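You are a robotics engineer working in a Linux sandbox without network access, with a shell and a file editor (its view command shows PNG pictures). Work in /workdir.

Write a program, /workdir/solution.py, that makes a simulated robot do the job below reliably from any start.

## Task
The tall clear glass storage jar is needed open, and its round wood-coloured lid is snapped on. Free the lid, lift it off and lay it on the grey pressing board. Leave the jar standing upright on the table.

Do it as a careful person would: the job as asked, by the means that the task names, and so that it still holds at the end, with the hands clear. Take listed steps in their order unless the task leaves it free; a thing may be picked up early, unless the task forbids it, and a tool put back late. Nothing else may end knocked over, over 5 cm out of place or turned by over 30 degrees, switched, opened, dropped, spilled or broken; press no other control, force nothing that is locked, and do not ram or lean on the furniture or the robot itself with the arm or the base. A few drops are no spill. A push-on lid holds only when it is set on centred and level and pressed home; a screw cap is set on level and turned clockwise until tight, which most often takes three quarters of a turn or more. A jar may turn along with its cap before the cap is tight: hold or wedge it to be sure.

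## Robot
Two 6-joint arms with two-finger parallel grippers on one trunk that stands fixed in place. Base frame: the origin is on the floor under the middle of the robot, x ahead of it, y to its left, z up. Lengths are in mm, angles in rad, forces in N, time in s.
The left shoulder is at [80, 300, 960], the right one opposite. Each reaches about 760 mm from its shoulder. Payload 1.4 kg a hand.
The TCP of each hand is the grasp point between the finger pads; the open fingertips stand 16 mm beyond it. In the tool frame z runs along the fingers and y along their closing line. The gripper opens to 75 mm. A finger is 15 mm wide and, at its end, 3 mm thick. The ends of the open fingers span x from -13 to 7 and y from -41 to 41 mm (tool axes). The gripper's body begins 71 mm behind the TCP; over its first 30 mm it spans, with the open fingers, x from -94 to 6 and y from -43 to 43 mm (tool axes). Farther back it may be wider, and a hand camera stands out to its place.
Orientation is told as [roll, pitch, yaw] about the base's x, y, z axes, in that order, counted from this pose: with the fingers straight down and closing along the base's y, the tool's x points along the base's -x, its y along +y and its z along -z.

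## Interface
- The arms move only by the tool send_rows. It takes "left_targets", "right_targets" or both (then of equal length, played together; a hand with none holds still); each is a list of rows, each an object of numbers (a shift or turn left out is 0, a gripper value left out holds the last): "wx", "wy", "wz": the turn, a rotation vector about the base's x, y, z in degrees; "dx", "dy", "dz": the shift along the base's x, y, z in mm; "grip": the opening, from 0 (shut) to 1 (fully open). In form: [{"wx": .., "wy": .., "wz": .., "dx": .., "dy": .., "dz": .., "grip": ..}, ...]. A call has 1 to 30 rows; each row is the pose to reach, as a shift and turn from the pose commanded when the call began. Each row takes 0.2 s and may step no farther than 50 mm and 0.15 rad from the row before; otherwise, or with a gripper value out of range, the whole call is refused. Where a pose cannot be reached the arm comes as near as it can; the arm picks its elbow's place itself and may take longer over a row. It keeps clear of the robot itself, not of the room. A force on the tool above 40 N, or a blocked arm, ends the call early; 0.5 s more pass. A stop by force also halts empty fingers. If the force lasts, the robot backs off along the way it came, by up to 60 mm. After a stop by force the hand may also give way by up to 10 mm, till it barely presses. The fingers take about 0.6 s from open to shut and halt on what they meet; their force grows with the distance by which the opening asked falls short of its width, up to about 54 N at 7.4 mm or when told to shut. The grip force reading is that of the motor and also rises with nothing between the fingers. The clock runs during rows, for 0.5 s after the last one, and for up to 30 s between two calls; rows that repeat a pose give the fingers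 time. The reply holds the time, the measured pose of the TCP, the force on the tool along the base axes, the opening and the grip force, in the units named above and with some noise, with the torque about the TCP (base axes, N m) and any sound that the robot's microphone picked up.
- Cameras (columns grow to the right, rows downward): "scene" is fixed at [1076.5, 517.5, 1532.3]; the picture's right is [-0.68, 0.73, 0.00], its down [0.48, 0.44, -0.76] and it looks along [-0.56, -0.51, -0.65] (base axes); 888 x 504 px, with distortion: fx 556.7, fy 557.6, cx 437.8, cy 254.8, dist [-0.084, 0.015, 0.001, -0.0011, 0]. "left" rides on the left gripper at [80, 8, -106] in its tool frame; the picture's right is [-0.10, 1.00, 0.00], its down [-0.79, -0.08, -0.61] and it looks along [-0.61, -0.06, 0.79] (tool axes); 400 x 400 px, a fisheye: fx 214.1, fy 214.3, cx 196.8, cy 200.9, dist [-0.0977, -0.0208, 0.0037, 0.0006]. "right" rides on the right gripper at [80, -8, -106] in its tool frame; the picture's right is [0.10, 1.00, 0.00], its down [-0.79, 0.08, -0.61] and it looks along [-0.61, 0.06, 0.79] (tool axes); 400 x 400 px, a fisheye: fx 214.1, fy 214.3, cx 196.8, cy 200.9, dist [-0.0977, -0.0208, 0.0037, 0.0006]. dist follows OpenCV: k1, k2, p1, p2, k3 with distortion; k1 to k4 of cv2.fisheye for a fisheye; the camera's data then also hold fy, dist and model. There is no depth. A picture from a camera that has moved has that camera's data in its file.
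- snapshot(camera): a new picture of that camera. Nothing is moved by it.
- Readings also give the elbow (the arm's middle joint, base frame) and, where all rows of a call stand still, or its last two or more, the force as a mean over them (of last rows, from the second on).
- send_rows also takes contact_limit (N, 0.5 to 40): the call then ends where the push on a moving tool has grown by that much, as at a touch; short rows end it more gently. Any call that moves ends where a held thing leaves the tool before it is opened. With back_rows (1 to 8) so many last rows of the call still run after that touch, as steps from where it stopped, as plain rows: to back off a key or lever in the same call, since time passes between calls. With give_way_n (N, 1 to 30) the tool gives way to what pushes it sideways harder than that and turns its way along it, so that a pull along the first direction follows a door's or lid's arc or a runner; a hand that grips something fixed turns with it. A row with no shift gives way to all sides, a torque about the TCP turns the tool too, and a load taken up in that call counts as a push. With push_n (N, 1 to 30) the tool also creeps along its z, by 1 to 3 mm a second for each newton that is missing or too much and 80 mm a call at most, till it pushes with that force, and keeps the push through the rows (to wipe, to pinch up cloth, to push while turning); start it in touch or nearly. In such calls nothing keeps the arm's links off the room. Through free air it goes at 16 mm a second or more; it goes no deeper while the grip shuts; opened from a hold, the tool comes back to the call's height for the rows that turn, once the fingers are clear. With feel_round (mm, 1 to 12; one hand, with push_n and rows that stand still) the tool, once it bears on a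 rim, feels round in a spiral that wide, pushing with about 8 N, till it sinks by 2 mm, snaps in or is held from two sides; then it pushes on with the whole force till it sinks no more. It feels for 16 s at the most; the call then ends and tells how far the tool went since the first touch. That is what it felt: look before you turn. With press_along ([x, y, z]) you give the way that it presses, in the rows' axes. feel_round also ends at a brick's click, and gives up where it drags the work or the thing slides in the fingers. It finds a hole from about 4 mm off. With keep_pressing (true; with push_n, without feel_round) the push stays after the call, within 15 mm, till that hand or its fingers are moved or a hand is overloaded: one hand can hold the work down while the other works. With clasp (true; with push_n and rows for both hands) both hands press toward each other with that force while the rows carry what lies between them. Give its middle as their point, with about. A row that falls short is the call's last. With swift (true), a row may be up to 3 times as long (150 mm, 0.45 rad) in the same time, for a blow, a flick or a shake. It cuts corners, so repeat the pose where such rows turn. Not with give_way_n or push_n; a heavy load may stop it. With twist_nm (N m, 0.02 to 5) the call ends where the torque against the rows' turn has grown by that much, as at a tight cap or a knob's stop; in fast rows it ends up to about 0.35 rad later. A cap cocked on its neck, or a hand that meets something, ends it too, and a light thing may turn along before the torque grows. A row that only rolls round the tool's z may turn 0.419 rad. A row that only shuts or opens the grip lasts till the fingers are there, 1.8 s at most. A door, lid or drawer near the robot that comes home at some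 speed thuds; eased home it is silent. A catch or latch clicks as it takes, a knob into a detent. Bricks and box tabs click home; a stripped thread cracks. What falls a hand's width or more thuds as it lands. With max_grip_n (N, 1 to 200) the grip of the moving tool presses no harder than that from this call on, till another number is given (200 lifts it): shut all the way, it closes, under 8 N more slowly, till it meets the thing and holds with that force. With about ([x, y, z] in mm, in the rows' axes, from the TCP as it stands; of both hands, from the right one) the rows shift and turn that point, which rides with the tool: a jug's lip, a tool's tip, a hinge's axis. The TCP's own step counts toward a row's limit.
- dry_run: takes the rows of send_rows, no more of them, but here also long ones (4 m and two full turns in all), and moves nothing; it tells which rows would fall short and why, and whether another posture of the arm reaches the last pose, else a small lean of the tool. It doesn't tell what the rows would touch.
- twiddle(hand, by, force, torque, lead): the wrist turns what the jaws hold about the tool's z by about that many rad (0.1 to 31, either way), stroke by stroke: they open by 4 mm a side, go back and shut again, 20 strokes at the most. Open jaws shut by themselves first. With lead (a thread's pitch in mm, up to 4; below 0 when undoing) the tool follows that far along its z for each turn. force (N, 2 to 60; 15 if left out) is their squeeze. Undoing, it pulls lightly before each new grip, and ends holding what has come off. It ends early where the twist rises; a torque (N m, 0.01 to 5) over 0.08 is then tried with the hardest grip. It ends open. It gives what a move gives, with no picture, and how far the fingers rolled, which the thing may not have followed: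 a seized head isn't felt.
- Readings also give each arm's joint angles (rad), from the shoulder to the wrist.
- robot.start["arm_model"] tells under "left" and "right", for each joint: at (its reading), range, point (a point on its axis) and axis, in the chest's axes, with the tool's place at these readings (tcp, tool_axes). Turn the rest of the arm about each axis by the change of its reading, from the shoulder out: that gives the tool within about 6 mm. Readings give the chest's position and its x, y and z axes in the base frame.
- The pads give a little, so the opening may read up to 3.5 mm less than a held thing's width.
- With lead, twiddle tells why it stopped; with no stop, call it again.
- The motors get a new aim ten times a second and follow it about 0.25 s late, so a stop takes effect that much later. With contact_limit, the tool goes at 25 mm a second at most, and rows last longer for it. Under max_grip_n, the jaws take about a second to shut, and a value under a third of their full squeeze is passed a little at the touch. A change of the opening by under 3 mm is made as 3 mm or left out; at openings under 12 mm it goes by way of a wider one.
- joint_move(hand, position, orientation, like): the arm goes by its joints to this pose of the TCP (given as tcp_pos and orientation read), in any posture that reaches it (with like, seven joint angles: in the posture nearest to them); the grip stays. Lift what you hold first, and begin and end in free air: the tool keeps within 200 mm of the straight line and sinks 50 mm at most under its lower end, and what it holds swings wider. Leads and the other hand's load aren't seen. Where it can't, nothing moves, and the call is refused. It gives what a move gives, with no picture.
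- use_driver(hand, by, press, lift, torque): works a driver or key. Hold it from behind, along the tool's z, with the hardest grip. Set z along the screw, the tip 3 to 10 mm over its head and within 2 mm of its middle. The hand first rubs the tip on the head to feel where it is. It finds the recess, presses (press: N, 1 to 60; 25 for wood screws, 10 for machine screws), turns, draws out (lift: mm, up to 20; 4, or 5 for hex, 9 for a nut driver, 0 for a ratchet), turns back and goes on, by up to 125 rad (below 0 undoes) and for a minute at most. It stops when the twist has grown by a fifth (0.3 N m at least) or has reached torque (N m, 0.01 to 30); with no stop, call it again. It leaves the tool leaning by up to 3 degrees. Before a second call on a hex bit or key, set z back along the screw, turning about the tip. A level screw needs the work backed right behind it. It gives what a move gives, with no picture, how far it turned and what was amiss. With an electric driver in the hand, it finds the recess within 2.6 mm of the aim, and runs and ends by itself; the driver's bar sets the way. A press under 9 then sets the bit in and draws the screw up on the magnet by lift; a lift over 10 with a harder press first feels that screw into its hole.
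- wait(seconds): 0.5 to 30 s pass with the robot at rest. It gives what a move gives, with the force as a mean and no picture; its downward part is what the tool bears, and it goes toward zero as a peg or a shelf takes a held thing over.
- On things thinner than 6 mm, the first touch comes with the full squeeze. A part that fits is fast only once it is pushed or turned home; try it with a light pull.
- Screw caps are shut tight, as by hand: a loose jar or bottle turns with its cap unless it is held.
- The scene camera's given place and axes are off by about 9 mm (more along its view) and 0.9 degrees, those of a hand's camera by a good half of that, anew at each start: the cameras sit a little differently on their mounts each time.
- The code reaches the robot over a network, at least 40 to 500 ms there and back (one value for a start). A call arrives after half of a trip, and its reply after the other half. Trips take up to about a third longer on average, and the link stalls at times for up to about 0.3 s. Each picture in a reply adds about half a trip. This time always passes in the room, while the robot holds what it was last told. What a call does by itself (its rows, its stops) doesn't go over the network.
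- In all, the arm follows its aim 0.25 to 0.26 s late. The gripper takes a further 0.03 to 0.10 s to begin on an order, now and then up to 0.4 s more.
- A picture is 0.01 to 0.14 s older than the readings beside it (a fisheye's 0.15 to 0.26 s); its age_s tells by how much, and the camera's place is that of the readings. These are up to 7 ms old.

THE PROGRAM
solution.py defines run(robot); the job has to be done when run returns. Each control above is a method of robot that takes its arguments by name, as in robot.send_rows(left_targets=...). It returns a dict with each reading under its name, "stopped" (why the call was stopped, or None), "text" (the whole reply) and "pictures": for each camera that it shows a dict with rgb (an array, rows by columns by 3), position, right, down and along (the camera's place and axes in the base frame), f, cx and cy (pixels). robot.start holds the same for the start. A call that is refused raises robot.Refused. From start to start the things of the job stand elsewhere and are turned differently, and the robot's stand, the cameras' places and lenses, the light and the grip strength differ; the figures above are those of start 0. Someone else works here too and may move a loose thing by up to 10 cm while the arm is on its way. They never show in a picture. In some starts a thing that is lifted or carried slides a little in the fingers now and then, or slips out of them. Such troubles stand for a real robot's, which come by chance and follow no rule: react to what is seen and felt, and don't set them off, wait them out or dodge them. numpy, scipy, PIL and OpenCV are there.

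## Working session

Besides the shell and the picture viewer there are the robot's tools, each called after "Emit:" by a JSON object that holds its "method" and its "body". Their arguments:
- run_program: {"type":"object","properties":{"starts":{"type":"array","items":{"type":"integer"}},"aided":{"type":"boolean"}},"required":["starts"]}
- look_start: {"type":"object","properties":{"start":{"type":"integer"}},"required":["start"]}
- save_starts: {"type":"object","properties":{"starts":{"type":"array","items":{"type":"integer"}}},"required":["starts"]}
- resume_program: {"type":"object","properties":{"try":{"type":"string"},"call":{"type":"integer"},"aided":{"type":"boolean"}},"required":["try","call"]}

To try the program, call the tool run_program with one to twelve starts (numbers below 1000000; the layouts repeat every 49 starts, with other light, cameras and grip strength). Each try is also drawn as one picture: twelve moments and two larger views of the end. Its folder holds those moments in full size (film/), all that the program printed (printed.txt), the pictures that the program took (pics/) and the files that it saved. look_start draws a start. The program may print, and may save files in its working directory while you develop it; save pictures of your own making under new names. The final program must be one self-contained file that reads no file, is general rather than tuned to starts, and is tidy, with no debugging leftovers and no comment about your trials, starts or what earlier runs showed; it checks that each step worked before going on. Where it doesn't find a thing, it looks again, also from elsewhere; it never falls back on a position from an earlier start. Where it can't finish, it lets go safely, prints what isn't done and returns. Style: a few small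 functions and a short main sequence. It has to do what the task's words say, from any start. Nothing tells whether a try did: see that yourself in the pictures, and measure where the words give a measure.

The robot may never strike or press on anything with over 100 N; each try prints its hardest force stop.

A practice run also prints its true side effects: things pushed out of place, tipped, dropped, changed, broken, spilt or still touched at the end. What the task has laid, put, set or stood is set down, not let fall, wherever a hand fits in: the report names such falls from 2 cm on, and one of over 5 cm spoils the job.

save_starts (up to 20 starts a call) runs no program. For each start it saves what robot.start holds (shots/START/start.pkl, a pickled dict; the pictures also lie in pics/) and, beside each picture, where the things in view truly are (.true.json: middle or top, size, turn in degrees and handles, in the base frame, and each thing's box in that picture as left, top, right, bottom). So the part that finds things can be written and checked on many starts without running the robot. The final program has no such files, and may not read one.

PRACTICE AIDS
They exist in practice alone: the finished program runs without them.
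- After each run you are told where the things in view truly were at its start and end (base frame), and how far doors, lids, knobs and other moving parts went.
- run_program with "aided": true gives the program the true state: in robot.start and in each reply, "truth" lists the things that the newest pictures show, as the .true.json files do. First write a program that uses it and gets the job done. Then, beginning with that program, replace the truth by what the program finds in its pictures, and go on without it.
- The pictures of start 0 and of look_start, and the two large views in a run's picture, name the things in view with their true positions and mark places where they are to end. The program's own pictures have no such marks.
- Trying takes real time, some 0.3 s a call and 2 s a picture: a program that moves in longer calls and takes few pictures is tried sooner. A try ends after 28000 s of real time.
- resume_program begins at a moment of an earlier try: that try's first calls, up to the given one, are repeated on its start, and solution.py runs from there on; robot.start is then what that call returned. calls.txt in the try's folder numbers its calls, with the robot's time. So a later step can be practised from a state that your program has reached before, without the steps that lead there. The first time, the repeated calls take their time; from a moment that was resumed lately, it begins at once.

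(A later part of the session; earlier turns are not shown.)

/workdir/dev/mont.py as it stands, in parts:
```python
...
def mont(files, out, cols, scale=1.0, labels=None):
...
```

Emit:
{"method": "run_program", "body": {"starts": [119,120,121,122,123,124,125,126,127,128,129,130]}}

```text
start 119: the program ran to its end; ended at 100 s after 72 calls; force stops 0; side effects: none; picture: runs/028_start119/film.png
truly, at the start (base frame, mm): glass storage jar middle [458.0, -180.0, 832.0], turned 179.0 degrees; pressing board top [800.0, 71.0, 761.0], turned 83.0 degrees; lid middle [458.0, -180.0, 917.0], turned 179.0 degrees
truly, at the end (base frame, mm): glass storage jar middle [458.0, -178.0, 832.0], turned 177.0 degrees; pressing board top [800.0, 71.0, 761.0], turned 83.0 degrees
truly, parts that move: accessory drawer slides from 0 (shut) to 56 (open) mm: 0 at the start, 0 to 0 on the way, 0 at the end; iron heat dial turns from 0 (shut) to 270 (open) degrees: 0 at the start, 0 to 0 on the way, 0 at the end; spray bottle trigger turns from 0 (shut) to 20 (open) degrees: -0 at the start, -0 to -0 on the way, -0 at the end
The jar is open and its lid lies on the board.

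start 120: the program ran to its end; ended at 89 s after 79 calls; force stops 0; side effects: none; picture: runs/028_start120/film.png
truly, at the start (base frame, mm): glass storage jar middle [507.0, 46.0, 832.0], turned 156.0 degrees; pressing board top [760.0, 160.0, 761.0], turned -90.0 degrees; lid middle [507.0, 46.0, 917.0], turned 156.0 degrees; accessory drawer middle [686.0, -417.0, 778.0], slid to 0.0 (shut 0.0, open 56.0); upper basket panel middle [764.0, -306.0, 822.0], its own corners [[646.0, -209.0, 789.0], [652.0, -413.0, 833.0], [885.0, -404.0, 839.0], [857.0, -258.0, 762.0]], 89% lying open; reverse button middle [762.0, -437.0, 968.0], slid to -0.0 (shut 0.0, open 2.0); start and stop button middle [767.0, -440.0, 936.0], slid to -0.0 (shut 0.0, open 2.0); needle up and down button middle [759.0, -437.0, 989.0], slid to -0.0 (shut 0.0, open 2.0); presser foot middle [805.0, -399.0, 852.0], slid to 1.0 (shut 0.0, open 9.0); speed slider middle [753.0, -494.0, 1004.0], slid to 0.0 (shut 0.0, open 42.0)
truly, at the end (base frame, mm): glass storage jar middle [507.0, 45.0, 832.0], turned 156.0 degrees; pressing board top [760.0, 160.0, 761.0], turned -90.0 degrees
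truly, parts that move: accessory drawer slides from 0 (shut) to 56 (open) mm: 0 at the start, 0 to 0 on the way, 0 at the end; reverse button slides from 0 (shut) to 2 (open) mm: -0 at the start, -0 to -0 on the way, -0 at the end; start and stop button slides from 0 (shut) to 2 (open) mm: -0 at the start, -0 to -0 on the way, -0 at the end; needle up and down button slides from 0 (shut) to 2 (open) mm: -0 at the start, -0 to -0 on the way, -0 at the end; presser foot slides from 0 (shut) to 9 (open) mm: 1 at the start, 1 to 1 on the way, 1 at the end; speed slider slides from 0 (shut) to 42 (open) mm: 0 at the start, 0 to 0 on the way, 0 at the end; iron heat dial turns from 0 (shut) to 270 (open) degrees: 0 at the start, 0 to 0 on the way, 0 at the end; spray bottle trigger turns from 0 (shut) to 20 (open) degrees: -0 at the start, -0 to -0 on the way, -0 at the end
The jar is open and its lid lies on the board.

start 121: the program ran to its end; ended at 106 s after 74 calls; force stops 0; side effects: none; picture: runs/028_start121/film.png
truly, at the start (base frame, mm): glass storage jar middle [568.0, -51.0, 832.0], turned 131.0 degrees; pressing board top [816.0, 86.0, 761.0], turned -90.0 degrees; lid middle [568.0, -51.0, 917.0], turned 131.0 degrees
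truly, at the end (base frame, mm): glass storage jar middle [569.0, -52.0, 832.0], turned 132.0 degrees; pressing board top [816.0, 86.0, 761.0], turned -90.0 degrees
truly, parts that move: accessory drawer slides from 0 (shut) to 56 (open) mm: 0 at the start, 0 to 0 on the way, 0 at the end; spray bottle trigger turns from 0 (shut) to 20 (open) degrees: -0 at the start, -0 to -0 on the way, -0 at the end
The jar is open and its lid lies on the board.

start 122: the program ran to its end; ended at 90 s after 75 calls; force stops 0; side effects: none; picture: runs/028_start122/film.png
truly, at the start (base frame, mm): glass storage jar middle [525.0, 58.0, 832.0], turned 126.0 degrees; pressing board top [810.0, 110.0, 761.0], turned -90.0 degrees; lid middle [525.0, 58.0, 917.0], turned 126.0 degrees; accessory drawer middle [736.0, -467.0, 778.0], slid to 0.0 (shut 0.0, open 56.0); upper basket panel middle [814.0, -356.0, 822.0], its own corners [[696.0, -259.0, 789.0], [702.0, -463.0, 833.0], [935.0, -454.0, 839.0], [907.0, -308.0, 762.0]], 89% lying open; lower basket panel middle [814.0, -357.0, 821.0], its own corners [[696.0, -260.0, 789.0], [702.0, -464.0, 832.0], [935.0, -456.0, 837.0], [903.0, -314.0, 770.0]], 89% lying open
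truly, at the end (base frame, mm): glass storage jar middle [525.0, 60.0, 832.0], turned 125.0 degrees; pressing board top [810.0, 110.0, 761.0], turned -90.0 degrees
truly, parts that move: accessory drawer slides from 0 (shut) to 56 (open) mm: 0 at the start, 0 to 0 on the way, 0 at the end; iron heat dial turns from 0 (shut) to 270 (open) degrees: 0 at the start, 0 to 0 on the way, 0 at the end; spray bottle trigger turns from 0 (shut) to 20 (open) degrees: -0 at the start, -0 to -0 on the way, -0 at the end
The jar is open and its lid lies on the board.

start 123: the program ran to its end; ended at 89 s after 69 calls; force stops 0; side effects: none; picture: runs/028_start123/film.png
truly, at the start (base frame, mm): glass storage jar middle [421.0, 15.0, 832.0], turned 10.0 degrees; pressing board top [729.0, 142.0, 761.0], turned -85.0 degrees; lid middle [421.0, 15.0, 917.0], turned 10.0 degrees
truly, at the end (base frame, mm): glass storage jar middle [423.0, 15.0, 832.0], turned 11.0 degrees; pressing board top [729.0, 142.0, 761.0], turned -85.0 degrees
truly, parts that move: iron heat dial turns from 0 (shut) to 270 (open) degrees: 0 at the start, 0 to 0 on the way, 0 at the end; spray bottle trigger turns from 0 (shut) to 20 (open) degrees: -0 at the start, -0 to -0 on the way, -0 at the end
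The jar is open and its lid lies on the board.

start 124: the program ran to its end; ended at 110 s after 72 calls; force stops 0; side effects: none; picture: runs/028_start124/film.png
truly, at the start (base frame, mm): glass storage jar middle [388.0, -94.0, 832.0], turned 24.0 degrees; pressing board top [677.0, 105.0, 761.0], turned 76.0 degrees; lid middle [388.0, -94.0, 917.0], turned 24.0 degrees
truly, at the end (base frame, mm): glass storage jar middle [391.0, -93.0, 832.0], turned 23.0 degrees; pressing board top [677.0, 105.0, 761.0], turned 76.0 degrees
truly, parts that move: accessory drawer slides from 0 (shut) to 56 (open) mm: 0 at the start, 0 to 0 on the way, 0 at the end; iron heat dial turns from 0 (shut) to 270 (open) degrees: 0 at the start, 0 to 0 on the way, 0 at the end; spray bottle trigger turns from 0 (shut) to 20 (open) degrees: -0 at the start, -0 to -0 on the way, -0 at the end
The jar is open and its lid lies on the board.

start 125: the program ran to its end; ended at 112 s after 75 calls; force stops 0; side effects: none; picture: runs/028_start125/film.png
truly, at the start (base frame, mm): glass storage jar middle [498.0, 81.0, 832.0], turned -54.0 degrees; pressing board top [760.0, 160.0, 761.0], turned -90.0 degrees; lid middle [498.0, 81.0, 917.0], turned -54.0 degrees; accessory drawer middle [686.0, -417.0, 778.0], slid to 0.0 (shut 0.0, open 56.0); upper basket panel middle [764.0, -306.0, 822.0], its own corners [[646.0, -209.0, 789.0], [652.0, -413.0, 833.0], [885.0, -404.0, 839.0], [857.0, -258.0, 762.0]], 89% lying open; reverse button middle [762.0, -437.0, 968.0], slid to -0.0 (shut 0.0, open 2.0); needle up and down button middle [759.0, -437.0, 989.0], slid to -0.0 (shut 0.0, open 2.0); presser foot middle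 [805.0, -399.0, 852.0], slid to 1.0 (shut 0.0, open 9.0); speed slider middle [753.0, -494.0, 1004.0], slid to 0.0 (shut 0.0, open 42.0)
truly, at the end (base frame, mm): glass storage jar middle [497.0, 80.0, 832.0], turned -55.0 degrees; pressing board top [760.0, 160.0, 761.0], turned -90.0 degrees
truly, parts that move: accessory drawer slides from 0 (shut) to 56 (open) mm: 0 at the start, 0 to 0 on the way, 0 at the end; reverse button slides from 0 (shut) to 2 (open) mm: -0 at the start, -0 to -0 on the way, -0 at the end; needle up and down button slides from 0 (shut) to 2 (open) mm: -0 at the start, -0 to -0 on the way, -0 at the end; presser foot slides from 0 (shut) to 9 (open) mm: 1 at the start, 1 to 1 on the way, 1 at the end; speed slider slides from 0 (shut) to 42 (open) mm: 0 at the start, 0 to 0 on the way, 0 at the end; iron heat dial turns from 0 (shut) to 270 (open) degrees: 0 at the start, 0 to 0 on the way, 0 at the end; spray bottle trigger turns from 0 (shut) to 20 (open) degrees: -0 at the start, -0 to -0 on the way, -0 at the end
The jar is open and its lid lies on the board.

start 126: the program ran to its end; ended at 113 s after 72 calls; force stops 0; side effects: none; picture: runs/028_start126/film.png
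truly, at the start (base frame, mm): glass storage jar middle [433.0, 2.0, 832.0], turned 85.0 degrees; pressing board top [728.0, 81.0, 761.0], turned 82.0 degrees; lid middle [433.0, 2.0, 917.0], turned 85.0 degrees
truly, at the end (base frame, mm): glass storage jar middle [433.0, 1.0, 832.0], turned 85.0 degrees; pressing board top [728.0, 81.0, 761.0], turned 82.0 degrees
truly, parts that move: iron heat dial turns from 0 (shut) to 270 (open) degrees: 0 at the start, 0 to 0 on the way, 0 at the end; spray bottle trigger turns from 0 (shut) to 20 (open) degrees: -0 at the start, -0 to -0 on the way, -0 at the end
The jar is open and its lid lies on the board.

start 127: the program ran to its end; ended at 112 s after 78 calls; force stops 0; side effects: none; picture: runs/028_start127/film.png
truly, at the start (base frame, mm): glass storage jar middle [488.0, -101.0, 832.0], turned 122.0 degrees; pressing board top [723.0, 141.0, 761.0], turned 180.0 degrees; lid middle [488.0, -101.0, 917.0], turned 122.0 degrees
truly, at the end (base frame, mm): glass storage jar middle [489.0, -102.0, 832.0], turned 122.0 degrees; pressing board top [722.0, 141.0, 761.0], turned 180.0 degrees
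truly, parts that move: accessory drawer slides from 0 (shut) to 56 (open) mm: 0 at the start, 0 to 0 on the way, 0 at the end; presser foot slides from 0 (shut) to 9 (open) mm: 1 at the start, 1 to 1 on the way, 1 at the end; iron heat dial turns from 0 (shut) to 270 (open) degrees: 0 at the start, 0 to 0 on the way, 0 at the end
The jar is open and its lid lies on the board.

start 128: the program ran to its end; ended at 91 s after 73 calls; force stops 0; side effects: none; picture: runs/028_start128/film.png
truly, at the start (base frame, mm): glass storage jar middle [456.0, -155.0, 832.0], turned -108.0 degrees; pressing board top [646.0, 147.0, 761.0], turned -4.0 degrees; lid middle [456.0, -155.0, 917.0], turned -108.0 degrees
truly, at the end (base frame, mm): glass storage jar middle [460.0, -153.0, 832.0], turned -110.0 degrees; pressing board top [646.0, 147.0, 761.0], turned -4.0 degrees; lid middle [597.0, 125.0, 775.0], turned -98.0 degrees
truly, parts that move: accessory drawer slides from 0 (shut) to 56 (open) mm: 0 at the start, 0 to 0 on the way, 0 at the end; presser foot slides from 0 (shut) to 9 (open) mm: 1 at the start, 1 to 1 on the way, 1 at the end; iron heat dial turns from 0 (shut) to 270 (open) degrees: 0 at the start, 0 to 0 on the way, 0 at the end
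The jar is open and its lid lies on the board.

start 129: the program ran to its end; ended at 87 s after 72 calls; force stops 0; side effects: none; picture: runs/028_start129/film.png
truly, at the start (base frame, mm): glass storage jar middle [511.0, -45.0, 832.0], turned 50.0 degrees; pressing board top [760.0, 160.0, 761.0], turned -90.0 degrees; lid middle [511.0, -45.0, 917.0], turned 50.0 degrees
truly, at the end (base frame, mm): glass storage jar middle [511.0, -44.0, 832.0], turned 50.0 degrees; pressing board top [760.0, 160.0, 761.0], turned -90.0 degrees
truly, parts that move: accessory drawer slides from 0 (shut) to 56 (open) mm: 0 at the start, 0 to 0 on the way, 0 at the end; presser foot slides from 0 (shut) to 9 (open) mm: 1 at the start, 1 to 1 on the way, 1 at the end
The jar is open and its lid lies on the board.

start 130: the program ran to its end; ended at 97 s after 75 calls; force stops 0; side effects: none; picture: runs/028_start130/film.png
truly, at the start (base frame, mm): glass storage jar middle [435.0, -14.0, 832.0], turned 27.0 degrees; pressing board top [728.0, 180.0, 761.0], turned -79.0 degrees; lid middle [435.0, -14.0, 917.0], turned 27.0 degrees
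truly, at the end (base frame, mm): glass storage jar middle [437.0, -13.0, 832.0], turned 26.0 degrees; pressing board top [727.0, 180.0, 761.0], turned -78.0 degrees
truly, parts that move: accessory drawer slides from 0 (shut) to 56 (open) mm: 0 at the start, 0 to 0 on the way, 0 at the end; iron heat dial turns from 0 (shut) to 270 (open) degrees: 0 at the start, 0 to 0 on the way, 0 at the end; spray bottle trigger turns from 0 (shut) to 20 (open) degrees: -0 at the start, -0 to -0 on the way, -0 at the end
The jar is open and its lid lies on the board.
```

```bash
cd /workdir && cat dev/main.py
```

```text
"""Open the glass jar and lay its lid on the pressing board.

The lid is wider than a gripper. Both hands clasp its side, pull it free and set it back on
the rim so that it overhangs; the left hand then takes it by its faces and lays it down.
Lengths are in mm, angles in degrees.
"""
import re

import cv2
import numpy as np
from scipy.optimize import least_squares
from scipy.spatial import ConvexHull
from scipy.spatial.transform import Rotation

HANDS = ("left", "right")
UP = np.array([0.0, 0.0, 1.0])
TABLE_Z, BOARD_Z, RIM_Z = 750.0, 761.0, 914.0
LID_RADIUS, FLANGE, PLUG = 50.0, 15.5, 10.0
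TIP = np.array([6.5, 0.0, 15.0])                  # between the fingertips, tool frame
SHOULDER = np.array([60.0, 300.0, 960.0])         # of the left arm
STIFFNESS = np.array([80, 80, 80, 80, 10, 10, 10]) * 1e3    # of the joints, N mm / rad
CLASP_HEADING = {"left": -70, "right": 70}
INWARD = {"left": np.array([0.0, -1.0, 0.0]), "right": np.array([0.0, 1.0, 0.0])}
CLASP_PITCH, CLASP_DEPTH, SQUEEZE = 35, 39.0, 12.0
OVERHANG, PINCH_DEPTH, PINCH_SWING, PINCH_PITCH, LAY_PITCH = 37.0, 19.0, 25, 12, 30
RIM_PATH = [(0, 8), (0, 13), (0, 18), (0, 18), (OVERHANG + 4, 17)] + 3 * [(OVERHANG, PLUG)]     # (out, up)


class Unfinished(Exception):
    """Tells why the job cannot go on."""


def heading(angle):
    return np.array([np.cos(np.radians(angle)), np.sin(np.radians(angle)), 0.0])


def bearing(point):
    return np.degrees(np.arctan2(point[1] - SHOULDER[1], point[0] - SHOULDER[0]))


def tips_at(point, angle, pitch, roll=0):
    """The pose with the fingertips at a point, heading that way and dipped by pitch."""
    turn = Rotation.from_euler("ZYZ", [angle, 90 + pitch, roll], degrees=True)
    return point - turn.apply(TIP), turn


# ---------------------------------------------------------------- pictures

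def project(pic, points):
    """The pixels at which a picture shows points of the base frame."""
    axes = np.array([pic["right"], pic["down"], pic["along"]])
    x, y, z = axes @ (np.atleast_2d(points) - pic["position"]).T
    k = pic["dist"]
    if pic["model"] == "fisheye":
        r = np.hypot(x, y) + 1e-9
        angle = np.arctan2(r, z)
        scale = angle * np.polyval([*k[::-1], 1], angle ** 2) / r
    else:
        scale = np.polyval([k[4], k[1], k[0], 1], np.minimum((x * x + y * y) / (z * z), 2)) / z
    return np.c_[pic["f"] * x * scale + pic["cx"], pic["fy"] * y * scale + pic["cy"]]


def balanced(pic):
    """The picture's colours, scaled so that the white table top is 1."""
    rgb = cv2.GaussianBlur(pic["rgb"].astype(np.float32), (0, 0), 0.8)
    light = rgb.min(2)
    return rgb / np.median(rgb[light >= np.percentile(light, 80)], axis=0)


def outside(pixels, shape):
    """How far each pixel lies outside the convex hull of a shape."""
    sides = ConvexHull(shape).equations
    return (pixels @ sides[:, :2].T + sides[:, 2]).max(1)


def fit_lid(pic, outline, level):
    """The middle and tilt of a flange with that outline, and the misfit."""
    ring = np.array([LID_RADIUS * heading(angle) for angle in range(0, 360, 9)])
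    edge = outline[outside(outline, outline) > -2]

    def misfit(x):
        flange = np.vstack([ring + side * (FLANGE + x[5]) / 2 * UP for side in (-1, 1)])
        shape = project(pic, x[:3] + Rotation.from_rotvec([*x[3:5], 0]).apply(flange))
        return np.r_[outside(edge, shape) + 1.2, x[3:] * ([2000, 2000, 0.5] if level else [15, 15, 100])]

    (u, v), radius = cv2.minEnclosingCircle(outline.astype(np.float32))
    ray = np.array([u - pic["cx"], v - pic["cy"], pic["f"]]) @ [pic["right"], pic["down"], pic["along"]]
    fit = least_squares(misfit, [*(pic["position"] + ray * LID_RADIUS / radius), 0, 0, 0],
                        loss="soft_l1", f_scale=0.7, x_scale=[1, 1, 1, 0.02, 0.02, 1], max_nfev=40)
    return fit.x[:3], Rotation.from_rotvec([*fit.x[3:5], 0]), np.abs(fit.fun).mean() / radius


def find_lid(pic, level=True):
    """The middle and tilt of the lid's flange, or None."""
    r, g, b = balanced(pic).transpose(2, 0, 1)
    redness = 0.45 if pic["model"] == "fisheye" else 0.6       # the scene camera also sees the wooden floor
    wood = np.minimum(g - b - redness * (r - g), 3 * (r - g) + 0.5 * (g - b)) > np.minimum(0.097 * (r + 0.1), 0.08)
    wood = cv2.morphologyEx(wood.astype(np.uint8), cv2.MORPH_OPEN, np.ones((5, 5)))
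    outlines = cv2.findContours(wood, cv2.RETR_EXTERNAL, cv2.CHAIN_APPROX_NONE)[0]
    fits = [fit_lid(pic, o[:, 0].astype(float), level) for o in outlines if cv2.contourArea(o) > 300]
    fits = [f for f in fits if f[2] < 0.05 and np.all(np.abs(f[0] - [600, 50, 860]) < [400, 450, 170])]
    return min(fits, key=lambda f: f[2])[:2] if fits else None


def sight_lid(pic):
    """The flange's middle, put at the height that it has on the jar or on the board, or None."""
    found = find_lid(pic) or find_lid(pic, level=False)
    if found:
        lid = found[0]
        height = (RIM_Z if lid[2] > 870 else BOARD_Z + PLUG) + FLANGE / 2
        way = UP if pic["model"] == "fisheye" else lid - pic["position"]     # from afar the distance is unsure
        return lid + way * (height - lid[2]) / way[2]


def find_board(pic):
    """Points on the grey board and their distances from its edge, or None."""
    cell = 5.0
    grid = np.mgrid[350:1100:cell, -300:600:cell, BOARD_Z:BOARD_Z + 1][..., 0].transpose(1, 2, 0)
    pixels = project(pic, grid.reshape(-1, 3)).astype(np.float32).reshape(*grid.shape[:2], 2)
    top = cv2.remap(balanced(pic), pixels, None, cv2.INTER_LINEAR)
    grey = (np.abs(top.mean(2) - 0.66) < 0.12) & (np.ptp(top, axis=2) < 0.07)
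    grey = cv2.morphologyEx(grey.astype(np.uint8), cv2.MORPH_OPEN, np.ones((11, 11)))
    outlines = cv2.findContours(grey, cv2.RETR_EXTERNAL, cv2.CHAIN_APPROX_SIMPLE)[0]
    for box in map(cv2.minAreaRect, sorted(outlines, key=cv2.contourArea, reverse=True)):
        if 170 < cell * min(box[1]) and cell * max(box[1]) < 450:
            board = cv2.fillConvexPoly(np.zeros_like(grey), cv2.boxPoints(box).round().astype(int), 1)
            return grid[board > 0], cell * cv2.distanceTransform(board, cv2.DIST_L2, 5)[board > 0]


def margin(board, point):
    """How far a point lies inside the board's edge."""
    points, margins = board
    return margins[np.linalg.norm(points - point, axis=1).argmin()]


def choose_spot(board, jar):
    """A spot well inside the board, and a heading that keeps the hand off the jar."""
    points, margins = board
    options = []
    for swing in (0, -10, -20, -30):
        angles = bearing(points.T) + swing
        back = -np.array([heading(angle) for angle in angles])
        to_jar = (jar - points) * [1, 1, 0]
        clearance = np.linalg.norm(to_jar - np.clip((to_jar * back).sum(1), 0, 320)[:, None] * back, axis=1)
        reach = np.linalg.norm(points - SHOULDER, axis=1)
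        score = np.minimum(margins, 125) + 1.5 * np.minimum(clearance, 195) - 0.2 * np.maximum(reach, 620) + 0.3 * swing
        options.append((score.max(), points[score.argmax()], angles[score.argmax()]))
    return max(options, key=lambda option: option[0])[1:]


def find_fingertip(grey, pixel):
    """The end of the dark finger that rises toward that pixel."""
    u, v = pixel.round().astype(int) - 22
    window = grey[v:v + 52, u:u + 45]
    dark = window < (np.percentile(window[-10:], 10) + np.median(window[:10])) / 2
    labels = cv2.connectedComponents(dark.astype(np.uint8))[1]
    rows, columns = np.nonzero(labels == np.bincount(labels[-1][dark[-1]], minlength=1).argmax())
    return u + columns[rows <= rows.min() + 1].mean(), v + rows.min()


# ---------------------------------------------------------------- the robot

class Arms:
    """Moves by the readings and looks with corrected hand cameras."""

    def __init__(self, robot):
        self.robot, self.reading, self.popped = robot, robot.start, False
        self.lean = {hand: Rotation.identity() for hand in HANDS}   # from the read to the true attitude
        self.mount = {hand: np.zeros(3) for hand in HANDS}          # camera's offset, tool frame
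        self.strain = {hand: np.zeros(6) for hand in HANDS}         # commanded but not made

    def pose(self, hand):
        turn = Rotation.from_euler("xyz", self.reading[hand + "_orientation"]) * Rotation.from_euler("y", np.pi)
        return np.array(self.reading[hand + "_tcp_pos"], float), self.lean[hand] * turn

    def point(self, hand, local=TIP):
        position, turn = self.pose(hand)
        return position + turn.apply(local)

    def way(self, hand, position, turn):
        """The shift and the rotation vector from a hand's pose to another."""
        here, attitude = self.pose(hand)
        return np.r_[position - here, (turn * attitude.inv()).as_rotvec(degrees=True)]

    def shift(self, moves, speed=200, grip=None):
        """Add a shift, or a shift and a rotation vector, to each hand's command."""
        moves = {hand: np.r_[move, 0, 0, 0][:6] for hand, move in moves.items()}
        count = max(max(np.linalg.norm(m[:3]) * 5 / speed, np.linalg.norm(m[3:]) / 7) for m in moves.values())
        shares = [*np.linspace(0, 1, min(int(count), 28) + 2)[1:], 1]
        extra = {} if grip is None else {"grip": grip}
        before = {hand: self.pose(hand) for hand in moves}
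        self.reading = self.robot.send_rows(**{
            hand + "_targets": [dict(zip(("dx", "dy", "dz", "wx", "wy", "wz"), (move * s).tolist()), **extra) for s in shares]
            for hand, move in moves.items()})
        for sound in re.findall(r"\b(pop|snap)\b", self.reading["text"]):
            self.popped = sound == "pop"
        for hand, move in moves.items():
            self.strain[hand] += move + self.way(hand, *before[hand])
            self.strain[hand] *= not self.reading["stopped"]

    def go(self, goals, speed=200, tries=1, grip=None):
        """Move to poses, again while the soft joints leave a hand short of its own."""
        for attempt in range(tries):
            moves = {hand: self.way(hand, *goal) for hand, goal in goals.items()}
            if attempt and max(np.linalg.norm(m[:3]) for m in moves.values()) < 2:
                break
            self.shift(moves, speed, grip)

    def give(self, hand, force):
        """The change of command that bends a hand's soft joints until its fingertips push with a force."""
        model = self.robot.start["arm_model"][hand]
        turn, origin, axes, points = Rotation.identity(), np.array(self.reading["chest position"]), [], []
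        for angle, at, point, axis in zip(self.reading[hand + "_joint angles"], model["at"], model["point"], model["axis"]):
            axes.append(turn.apply(axis))
            points.append(origin + turn.apply(point))
            turn = turn * Rotation.from_rotvec(np.multiply(axis, angle - at))
            origin = points[-1] - turn.apply(point)
        bend = np.cross(axes, self.point(hand) - points) @ force / STIFFNESS
        return np.r_[bend @ np.cross(axes, self.pose(hand)[0] - points), np.degrees(bend @ axes)]

    def look(self, camera):
        pic = dict(self.robot.snapshot(camera=camera)["pictures"][camera])
        if camera in HANDS:
            position, turn = self.pose(camera)
            pic.update({axis: self.lean[camera].apply(pic[axis]) for axis in ("right", "down", "along")})
            pic["position"] = position + self.lean[camera].apply(pic["position"] - position) + turn.apply(self.mount[camera])
        return pic

    def calibrate(self, hand):
        """Find where a hand's camera sits, from its view of the open fingertips."""
        pic, turn = self.look(hand), self.pose(hand)[1]
        grey = np.maximum(balanced(pic), balanced(self.robot.start["pictures"][hand])).max(2)
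        tips = np.array([self.point(hand, TIP + [0, side * 39.5, 0]) for side in (-1, 1)])
        seen = [find_fingertip(grey, pixel) for pixel in project(pic, tips)]
        self.mount[hand] += least_squares(lambda x: (project(pic, tips - turn.apply(x)) - seen).ravel(), np.zeros(3)).x


# ---------------------------------------------------------------- steps

def park(arms, ahead=290, apart=300):
    """Lift both hands and draw them back, clear of the table and of the scene camera's view."""
    arms.shift({hand: max(1030 - arms.pose(hand)[0][2], 0) * UP for hand in HANDS})
    arms.go({hand: tips_at(np.array([ahead, side * apart, 1030]), 0, 70) for hand, side in zip(HANDS, (1, -1))}, grip=1)


def search(arms, find, name):
    """Look for a thing with each camera in turn, and then again with the hands elsewhere."""
    for lookout in ((), (400, 170), (300, 420)):
        if lookout:
            park(arms, *lookout)
        for camera in ("scene", *HANDS):
            found = find(arms.look(camera))
            if found is not None:
                return found
    raise Unfinished(f"the {name} is not in sight")


def line_up(arms, lids, pose_for, stations):
    """Steer hands by their cameras through stations (distance, height) before the lid.

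    The first station lies above the lid and also levels the hands. Returns where each
    hand sees the lid, or None if it was lost or was moved.
    """
    for number, station in enumerate(stations):
        for _ in range(4):
            arms.go({hand: pose_for(hand, lids[hand], *station) for hand in lids}, speed=100 if number else 200, tries=3 if number else 1)
            seen = {hand: find_lid(arms.look(hand), level=number > 0) for hand in lids}
            if None in seen.values():
                return None
            for hand, (middle, tilt) in seen.items():
                position = arms.pose(hand)[0]
                arms.lean[hand] = tilt.inv() * arms.lean[hand]
                seen[hand] = position + tilt.inv().apply(middle - position)
            change = np.array([seen[hand] - lids[hand] for hand in lids])
            lids = seen
            if number and np.abs(change).max() > 25:
                return None
            if np.all(np.abs(change) < ([8, 8, 3] if number else 15)):
                break
    return lids


def clasp_pose(hand, lid, distance, height):
    angle = CLASP_HEADING[hand]
    return tips_at(lid - (CLASP_DEPTH + distance) * heading(angle) + height * UP, angle, CLASP_PITCH)


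def pinch_pose(hand, lid, distance, height):
    angle = bearing(lid) + PINCH_SWING
    return tips_at(lid - (LID_RADIUS + distance) * heading(angle) + (height - PLUG / 2) * UP, angle, PINCH_PITCH + height / 7, 90)


def lay_pose(spot, angle, height):
    return tips_at(spot - (LID_RADIUS - PINCH_DEPTH) * heading(angle) + height * UP, angle, LAY_PITCH, 90)


def squeezing(arms):
    """The changes of command that bring the hands' push on the lid near to SQUEEZE."""
    missing = SQUEEZE + np.mean([arms.reading[hand + "_force"] @ INWARD[hand] for hand in HANDS])
    return {hand: arms.give(hand, 0.9 * missing * (INWARD[hand] - 0.15 * UP)) for hand in HANDS}


def clasp(arms, lids):
    """Close in until both hands bear on the lid's side, then squeeze."""
    for gap in range(14, -20, -3):
        arms.go({hand: clasp_pose(hand, lids[hand] - gap * INWARD[hand], 0, -3) for hand in HANDS}, speed=25)
        if gap > 7:
            arms.strain = {hand: np.zeros(6) for hand in HANDS}
        elif sum(arms.strain[hand][:3] @ INWARD[hand] for hand in HANDS) > 16:
            arms.shift(squeezing(arms), speed=25)
            return True
    return False


def carry(arms, origins, offset):
    """Move the clasping hands to an offset from their origins. Tells whether they still hold the lid."""
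    ways = {hand: origins[hand] + offset - arms.point(hand) for hand in HANDS}
    common = np.mean(list(ways.values()), axis=0)
    spread = (arms.reading["left_ft_torque"][2] - arms.reading["right_ft_torque"][2]) / 2
    tighten = np.clip(15 * spread, 0, 4)            # this torque grows as the rear fingers lose their load
    arms.shift({hand: [*common[:2], ways[hand][2]] + tighten * INWARD[hand] for hand in HANDS}, speed=250)
    skew = (arms.point("left") - origins["left"]) - (arms.point("right") - origins["right"])
    return np.abs(skew).max() < 25 and not arms.reading["stopped"]


def pull(arms, origins):
    """Pull the clasped lid up, evenly and ever harder, until its seal has let go."""
    for _ in range(8):
        moved = np.mean([arms.point(hand) - origins[hand] for hand in HANDS], axis=0)
        if arms.popped or moved[2] > PLUG:
            break
        arms.shift({hand: [*-moved[:2], arms.give(hand, 1.2 * UP)[2]] for hand in HANDS}, speed=25)
    return arms.popped


def unclasp(arms):
    arms.shift({hand: -arms.strain[hand] for hand in HANDS}, speed=25)
    arms.shift({hand: [-3, 0, 5] - 30 * INWARD[hand] for hand in HANDS}, speed=40)


def free_lid(arms, lid):
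    """Pull the lid free and set it on the rim, overhanging. Tells whether it then lies so."""
    lids = line_up(arms, dict.fromkeys(HANDS, lid), clasp_pose, [(47, 85), (22, 0)])
    if not lids:
        return False
    aside = -heading(bearing(lid) + PINCH_SWING)
    carried = False
    if clasp(arms, lids):
        origins = {hand: arms.point(hand) for hand in HANDS}
        if pull(arms, origins):
            carried = all(carry(arms, origins, out * aside + up * UP) for out, up in RIM_PATH)
        else:
            carry(arms, origins, 0 * UP)
    unclasp(arms)
    seen = {hand: find_lid(arms.look(hand)) for hand in HANDS}
    moves = [(seen[hand][0] - lids[hand]) @ aside for hand in HANDS if seen[hand]]
    return np.mean(moves) > OVERHANG / 2 if moves else carried


def holding(arms):
    return 15 < arms.reading["left_gripper_width"] < 35


def take_lid(arms, lid):
    """Pinch the overhanging lid by its faces and lift it off."""
    lids = line_up(arms, {"left": lid}, pinch_pose, [(45, 90), (25, 0)])
    if not lids:
        return False
    arms.go({"left": pinch_pose("left", lids["left"], -PINCH_DEPTH, 0)}, speed=40, tries=2)
    arms.shift({"left": 0 * UP}, grip=0)
    arms.shift({"left": 70 * UP}, speed=70)
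    return holding(arms)


def touch_down(arms, local):
    """Lower the left hand until a point that rides with it rests on something."""
    start = arms.point("left", local)[2]
    for step in range(1, 16):
        arms.shift({"left": -7 * UP}, speed=35)
        if arms.point("left", local)[2] - (start - 7 * step) > 9:
            return True
    return False


def bring_lid(arms, board, jar):
    """Carry the lid to just over the board, minding a board that has moved. Returns the board as last seen."""
    spot, angle = choose_spot(board, jar)
    arms.go({"left": lay_pose(spot, angle, 240)}, speed=120)
    seen = find_board(arms.look("scene"))
    if seen and margin(seen, spot) < margin(board, spot) - 25:
        board = seen
        spot, angle = choose_spot(board, jar)
        arms.go({"left": lay_pose(spot, angle, 240)}, speed=120)
    if holding(arms):
        arms.go({"left": lay_pose(spot, angle, 85)}, speed=120)
    return board


def lay_lid(arms):
    """Rest the lid's far edge on the board, let its near edge down on the lower finger and draw that out."""
    touch_down(arms, TIP + [0, -12, 2 * LID_RADIUS - PINCH_DEPTH])
    arms.shift({"left": 0 * UP}, grip=0.7)
    touch_down(arms, TIP + [0, -29, 0])
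    arms.shift({"left": 12 * UP})
    arms.shift({"left": arms.pose("left")[1].apply([0, 0, -63]) * [1, 1, 0]}, speed=40)


def open_jar(arms):
    """Take the next step that the lid's place calls for, until it lies on the board."""
    overhangs, board = False, search(arms, find_board, "board")
    lid = search(arms, sight_lid, "lid")
    for _ in range(8):
        if lid[2] < RIM_Z:
            if margin(board, lid) < LID_RADIUS - 10:
                raise Unfinished("the lid lies beside the board")
            return
        ahead = heading(bearing(lid) + PINCH_SWING)
        if not overhangs:
            overhangs = free_lid(arms, lid)
        else:
            board = search(arms, find_board, "board")
            if take_lid(arms, lid):
                board = bring_lid(arms, board, lid + OVERHANG * ahead)
            if holding(arms):
                lay_lid(arms)
        park(arms)
        before, lid = lid, search(arms, sight_lid, "lid")
        overhangs = overhangs and (lid - before) @ ahead < OVERHANG / 2
    raise Unfinished("the lid is still on the jar")


def run(robot):
    arms = Arms(robot)
    try:
        park(arms)
        for hand in HANDS:
            arms.calibrate(hand)
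        open_jar(arms)
        print("The jar is open and its lid lies on the board.")
    except (Unfinished, robot.Refused) as why:
        print(f"The lid has not been laid on the board: {why}.")
        if holding(arms):
            lay_lid(arms)
        park(arms)
```

```bash
cd /workdir && ls runs | tail -30 && ls runs/028_start119 runs/028_start119/film && cat dev/mont.py && python3 dev/sq.py 028
```

```text
025_start117
025_start21
025_start35
025_start5
026_start113
026_start21
026_start30
026_start37
026_start40
026_start46
026_start5
026_start70
027_start113
027_start21
027_start37
027_start46
027_start5
027_start70
028_start119
028_start120
028_start121
028_start122
028_start123
028_start124
028_start125
028_start126
028_start127
028_start128
028_start129
028_start130
runs/028_start119:
calls.txt
film
film.png
log.pkl
pics
printed.txt
solution.py
trace.txt

runs/028_start119/film:
00_0s.png
01_5s.png
02_17s.png
03_27s.png
04_41s.png
05_48s.png
06_55s.png
07_72s.png
08_77s.png
09_88s.png
10_99s.png
11_100s.png
import sys, cv2, numpy as np
def mont(files, out, cols, scale=1.0, labels=None):
    ims=[cv2.imread(f) if isinstance(f,str) else f for f in files]
    ims=[cv2.resize(i,None,fx=scale,fy=scale,interpolation=cv2.INTER_AREA if scale<1 else cv2.INTER_CUBIC) for i in ims]
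    h=max(i.shape[0] for i in ims); w=max(i.shape[1] for i in ims)
    rows=(len(ims)+cols-1)//cols
    M=np.zeros((rows*h,cols*w,3),np.uint8)
    for k,i in enumerate(ims):
        i=i.copy()
        if labels: cv2.putText(i,str(labels[k]),(4,18),cv2.FONT_HERSHEY_SIMPLEX,0.6,(0,0,255),2)
        M[k//cols*h:k//cols*h+i.shape[0],k%cols*w:k%cols*w+i.shape[1]]=i
    cv2.imwrite(out,M)
start119 F 9 9 9P 8 9 8 9 7 8 10 10 | dz 0 0 3 2 2 -0 -2 -7 -7 -4 -2 | T 7 6 12 6 3 8 2 -2 -8 6 5 | gap -2 1 
start120 F 12 12 11P 10 11 10 9 7 8 9 9 | dz 0 -0 -0 0 0 0 0 0 1 1 1 | T -2 -1 -4 -6 0 -6 -1 -8 -8 -8 -8 | gap 0 2 
start121 F 10 10 9P 10 10 9 9 7 9 9 9 | dz 0 -0 -0 0 -0 -0 -0 -0 -0 -0 -1 | T 1 0 -2 -1 -3 -6 0 -6 -6 -3 8 | gap 0 1 
start122 F 11 11 10P 10 10 10 9 7 9 9 9 | dz 0 -0 -0 0 0 0 0 1 1 1 1 | T -10 -7 -6 -8 -6 -6 -10 -6 -8 -8 -6 | gap 0 2 
start123 F 12 11P 9 8 7 8 7 9 9 10 | dz 0 -0 -0 0 -0 -0 1 1 1 0 | T -7 -10 -2 -3 -4 -6 -2 -2 5 6 | gap -1 1 
start124 F 12 10P 9 8 8 8 7 7 7 8 | dz 0 -0 0 0 -0 -0 -1 -1 -1 -1 | T -7 -2 -6 -8 -13 -12 -10 1 2 7 | gap -0 1 
start125 F 13 11 11P 10 10 9 9 10 9 10 10 | dz 0 0 -1 -1 -1 -1 -1 -0 0 -0 -0 | T -3 -4 1 -4 -3 -2 -4 -12 -11 -6 -4 | gap 0 2 
start126 F 11 10 9P 9 9 8 8 8 9 9 9 | dz 0 -0 -0 0 1 0 -0 -0 -1 -1 -1 | T -6 -8 -6 -9 -6 -5 -10 -14 -11 -8 -6 | gap 0 1 
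start127 F 8 10P 9 10 9 8 8 9 9 9 | dz 0 0 -1 -0 -1 -1 -2 -2 -1 -1 | T 6 -2 4 -10 -8 -8 -6 -4 2 1 | gap -1 0 
start128 F 12P 10 8 9 9 4 10 11 13 | dz 0 -0 -1 -4 -4 -20 -14 0 1 | T -8 -4 1 7 -4 20 11 10 3 | gap -6 1 
start129 F 11 10P 10 10 9 10 8 9 10 11 | dz 0 -0 -0 -0 -1 -1 -2 -1 -1 -1 | T 6 2 1 4 1 -2 -12 -14 -11 -5 | gap -0 1 
start130 F 10 11P 9 8 8 8 7 8 8 9 | dz 0 -0 0 0 0 0 -1 -1 0 0 | T -5 -5 3 -8 -7 -11 -5 -5 2 5 | gap 0 1 
```

```bash
cd /workdir && python3 -c "
import sys,glob,cv2; sys.path.insert(0,'dev')
from mont import mont
fs=[sorted(glob.glob(f'runs/028_start{s}/film/11_*'))[0] for s in range(119,131)]
print(cv2.imread(fs[0]).shape)
mont(fs,'/tmp/m028.png',3,0.7,list(range(119,131)))
"; cat runs/028_start119/printed.txt | tail -20
```

```text
(400, 640, 3)
The jar is open and its lid lies on the board.
```

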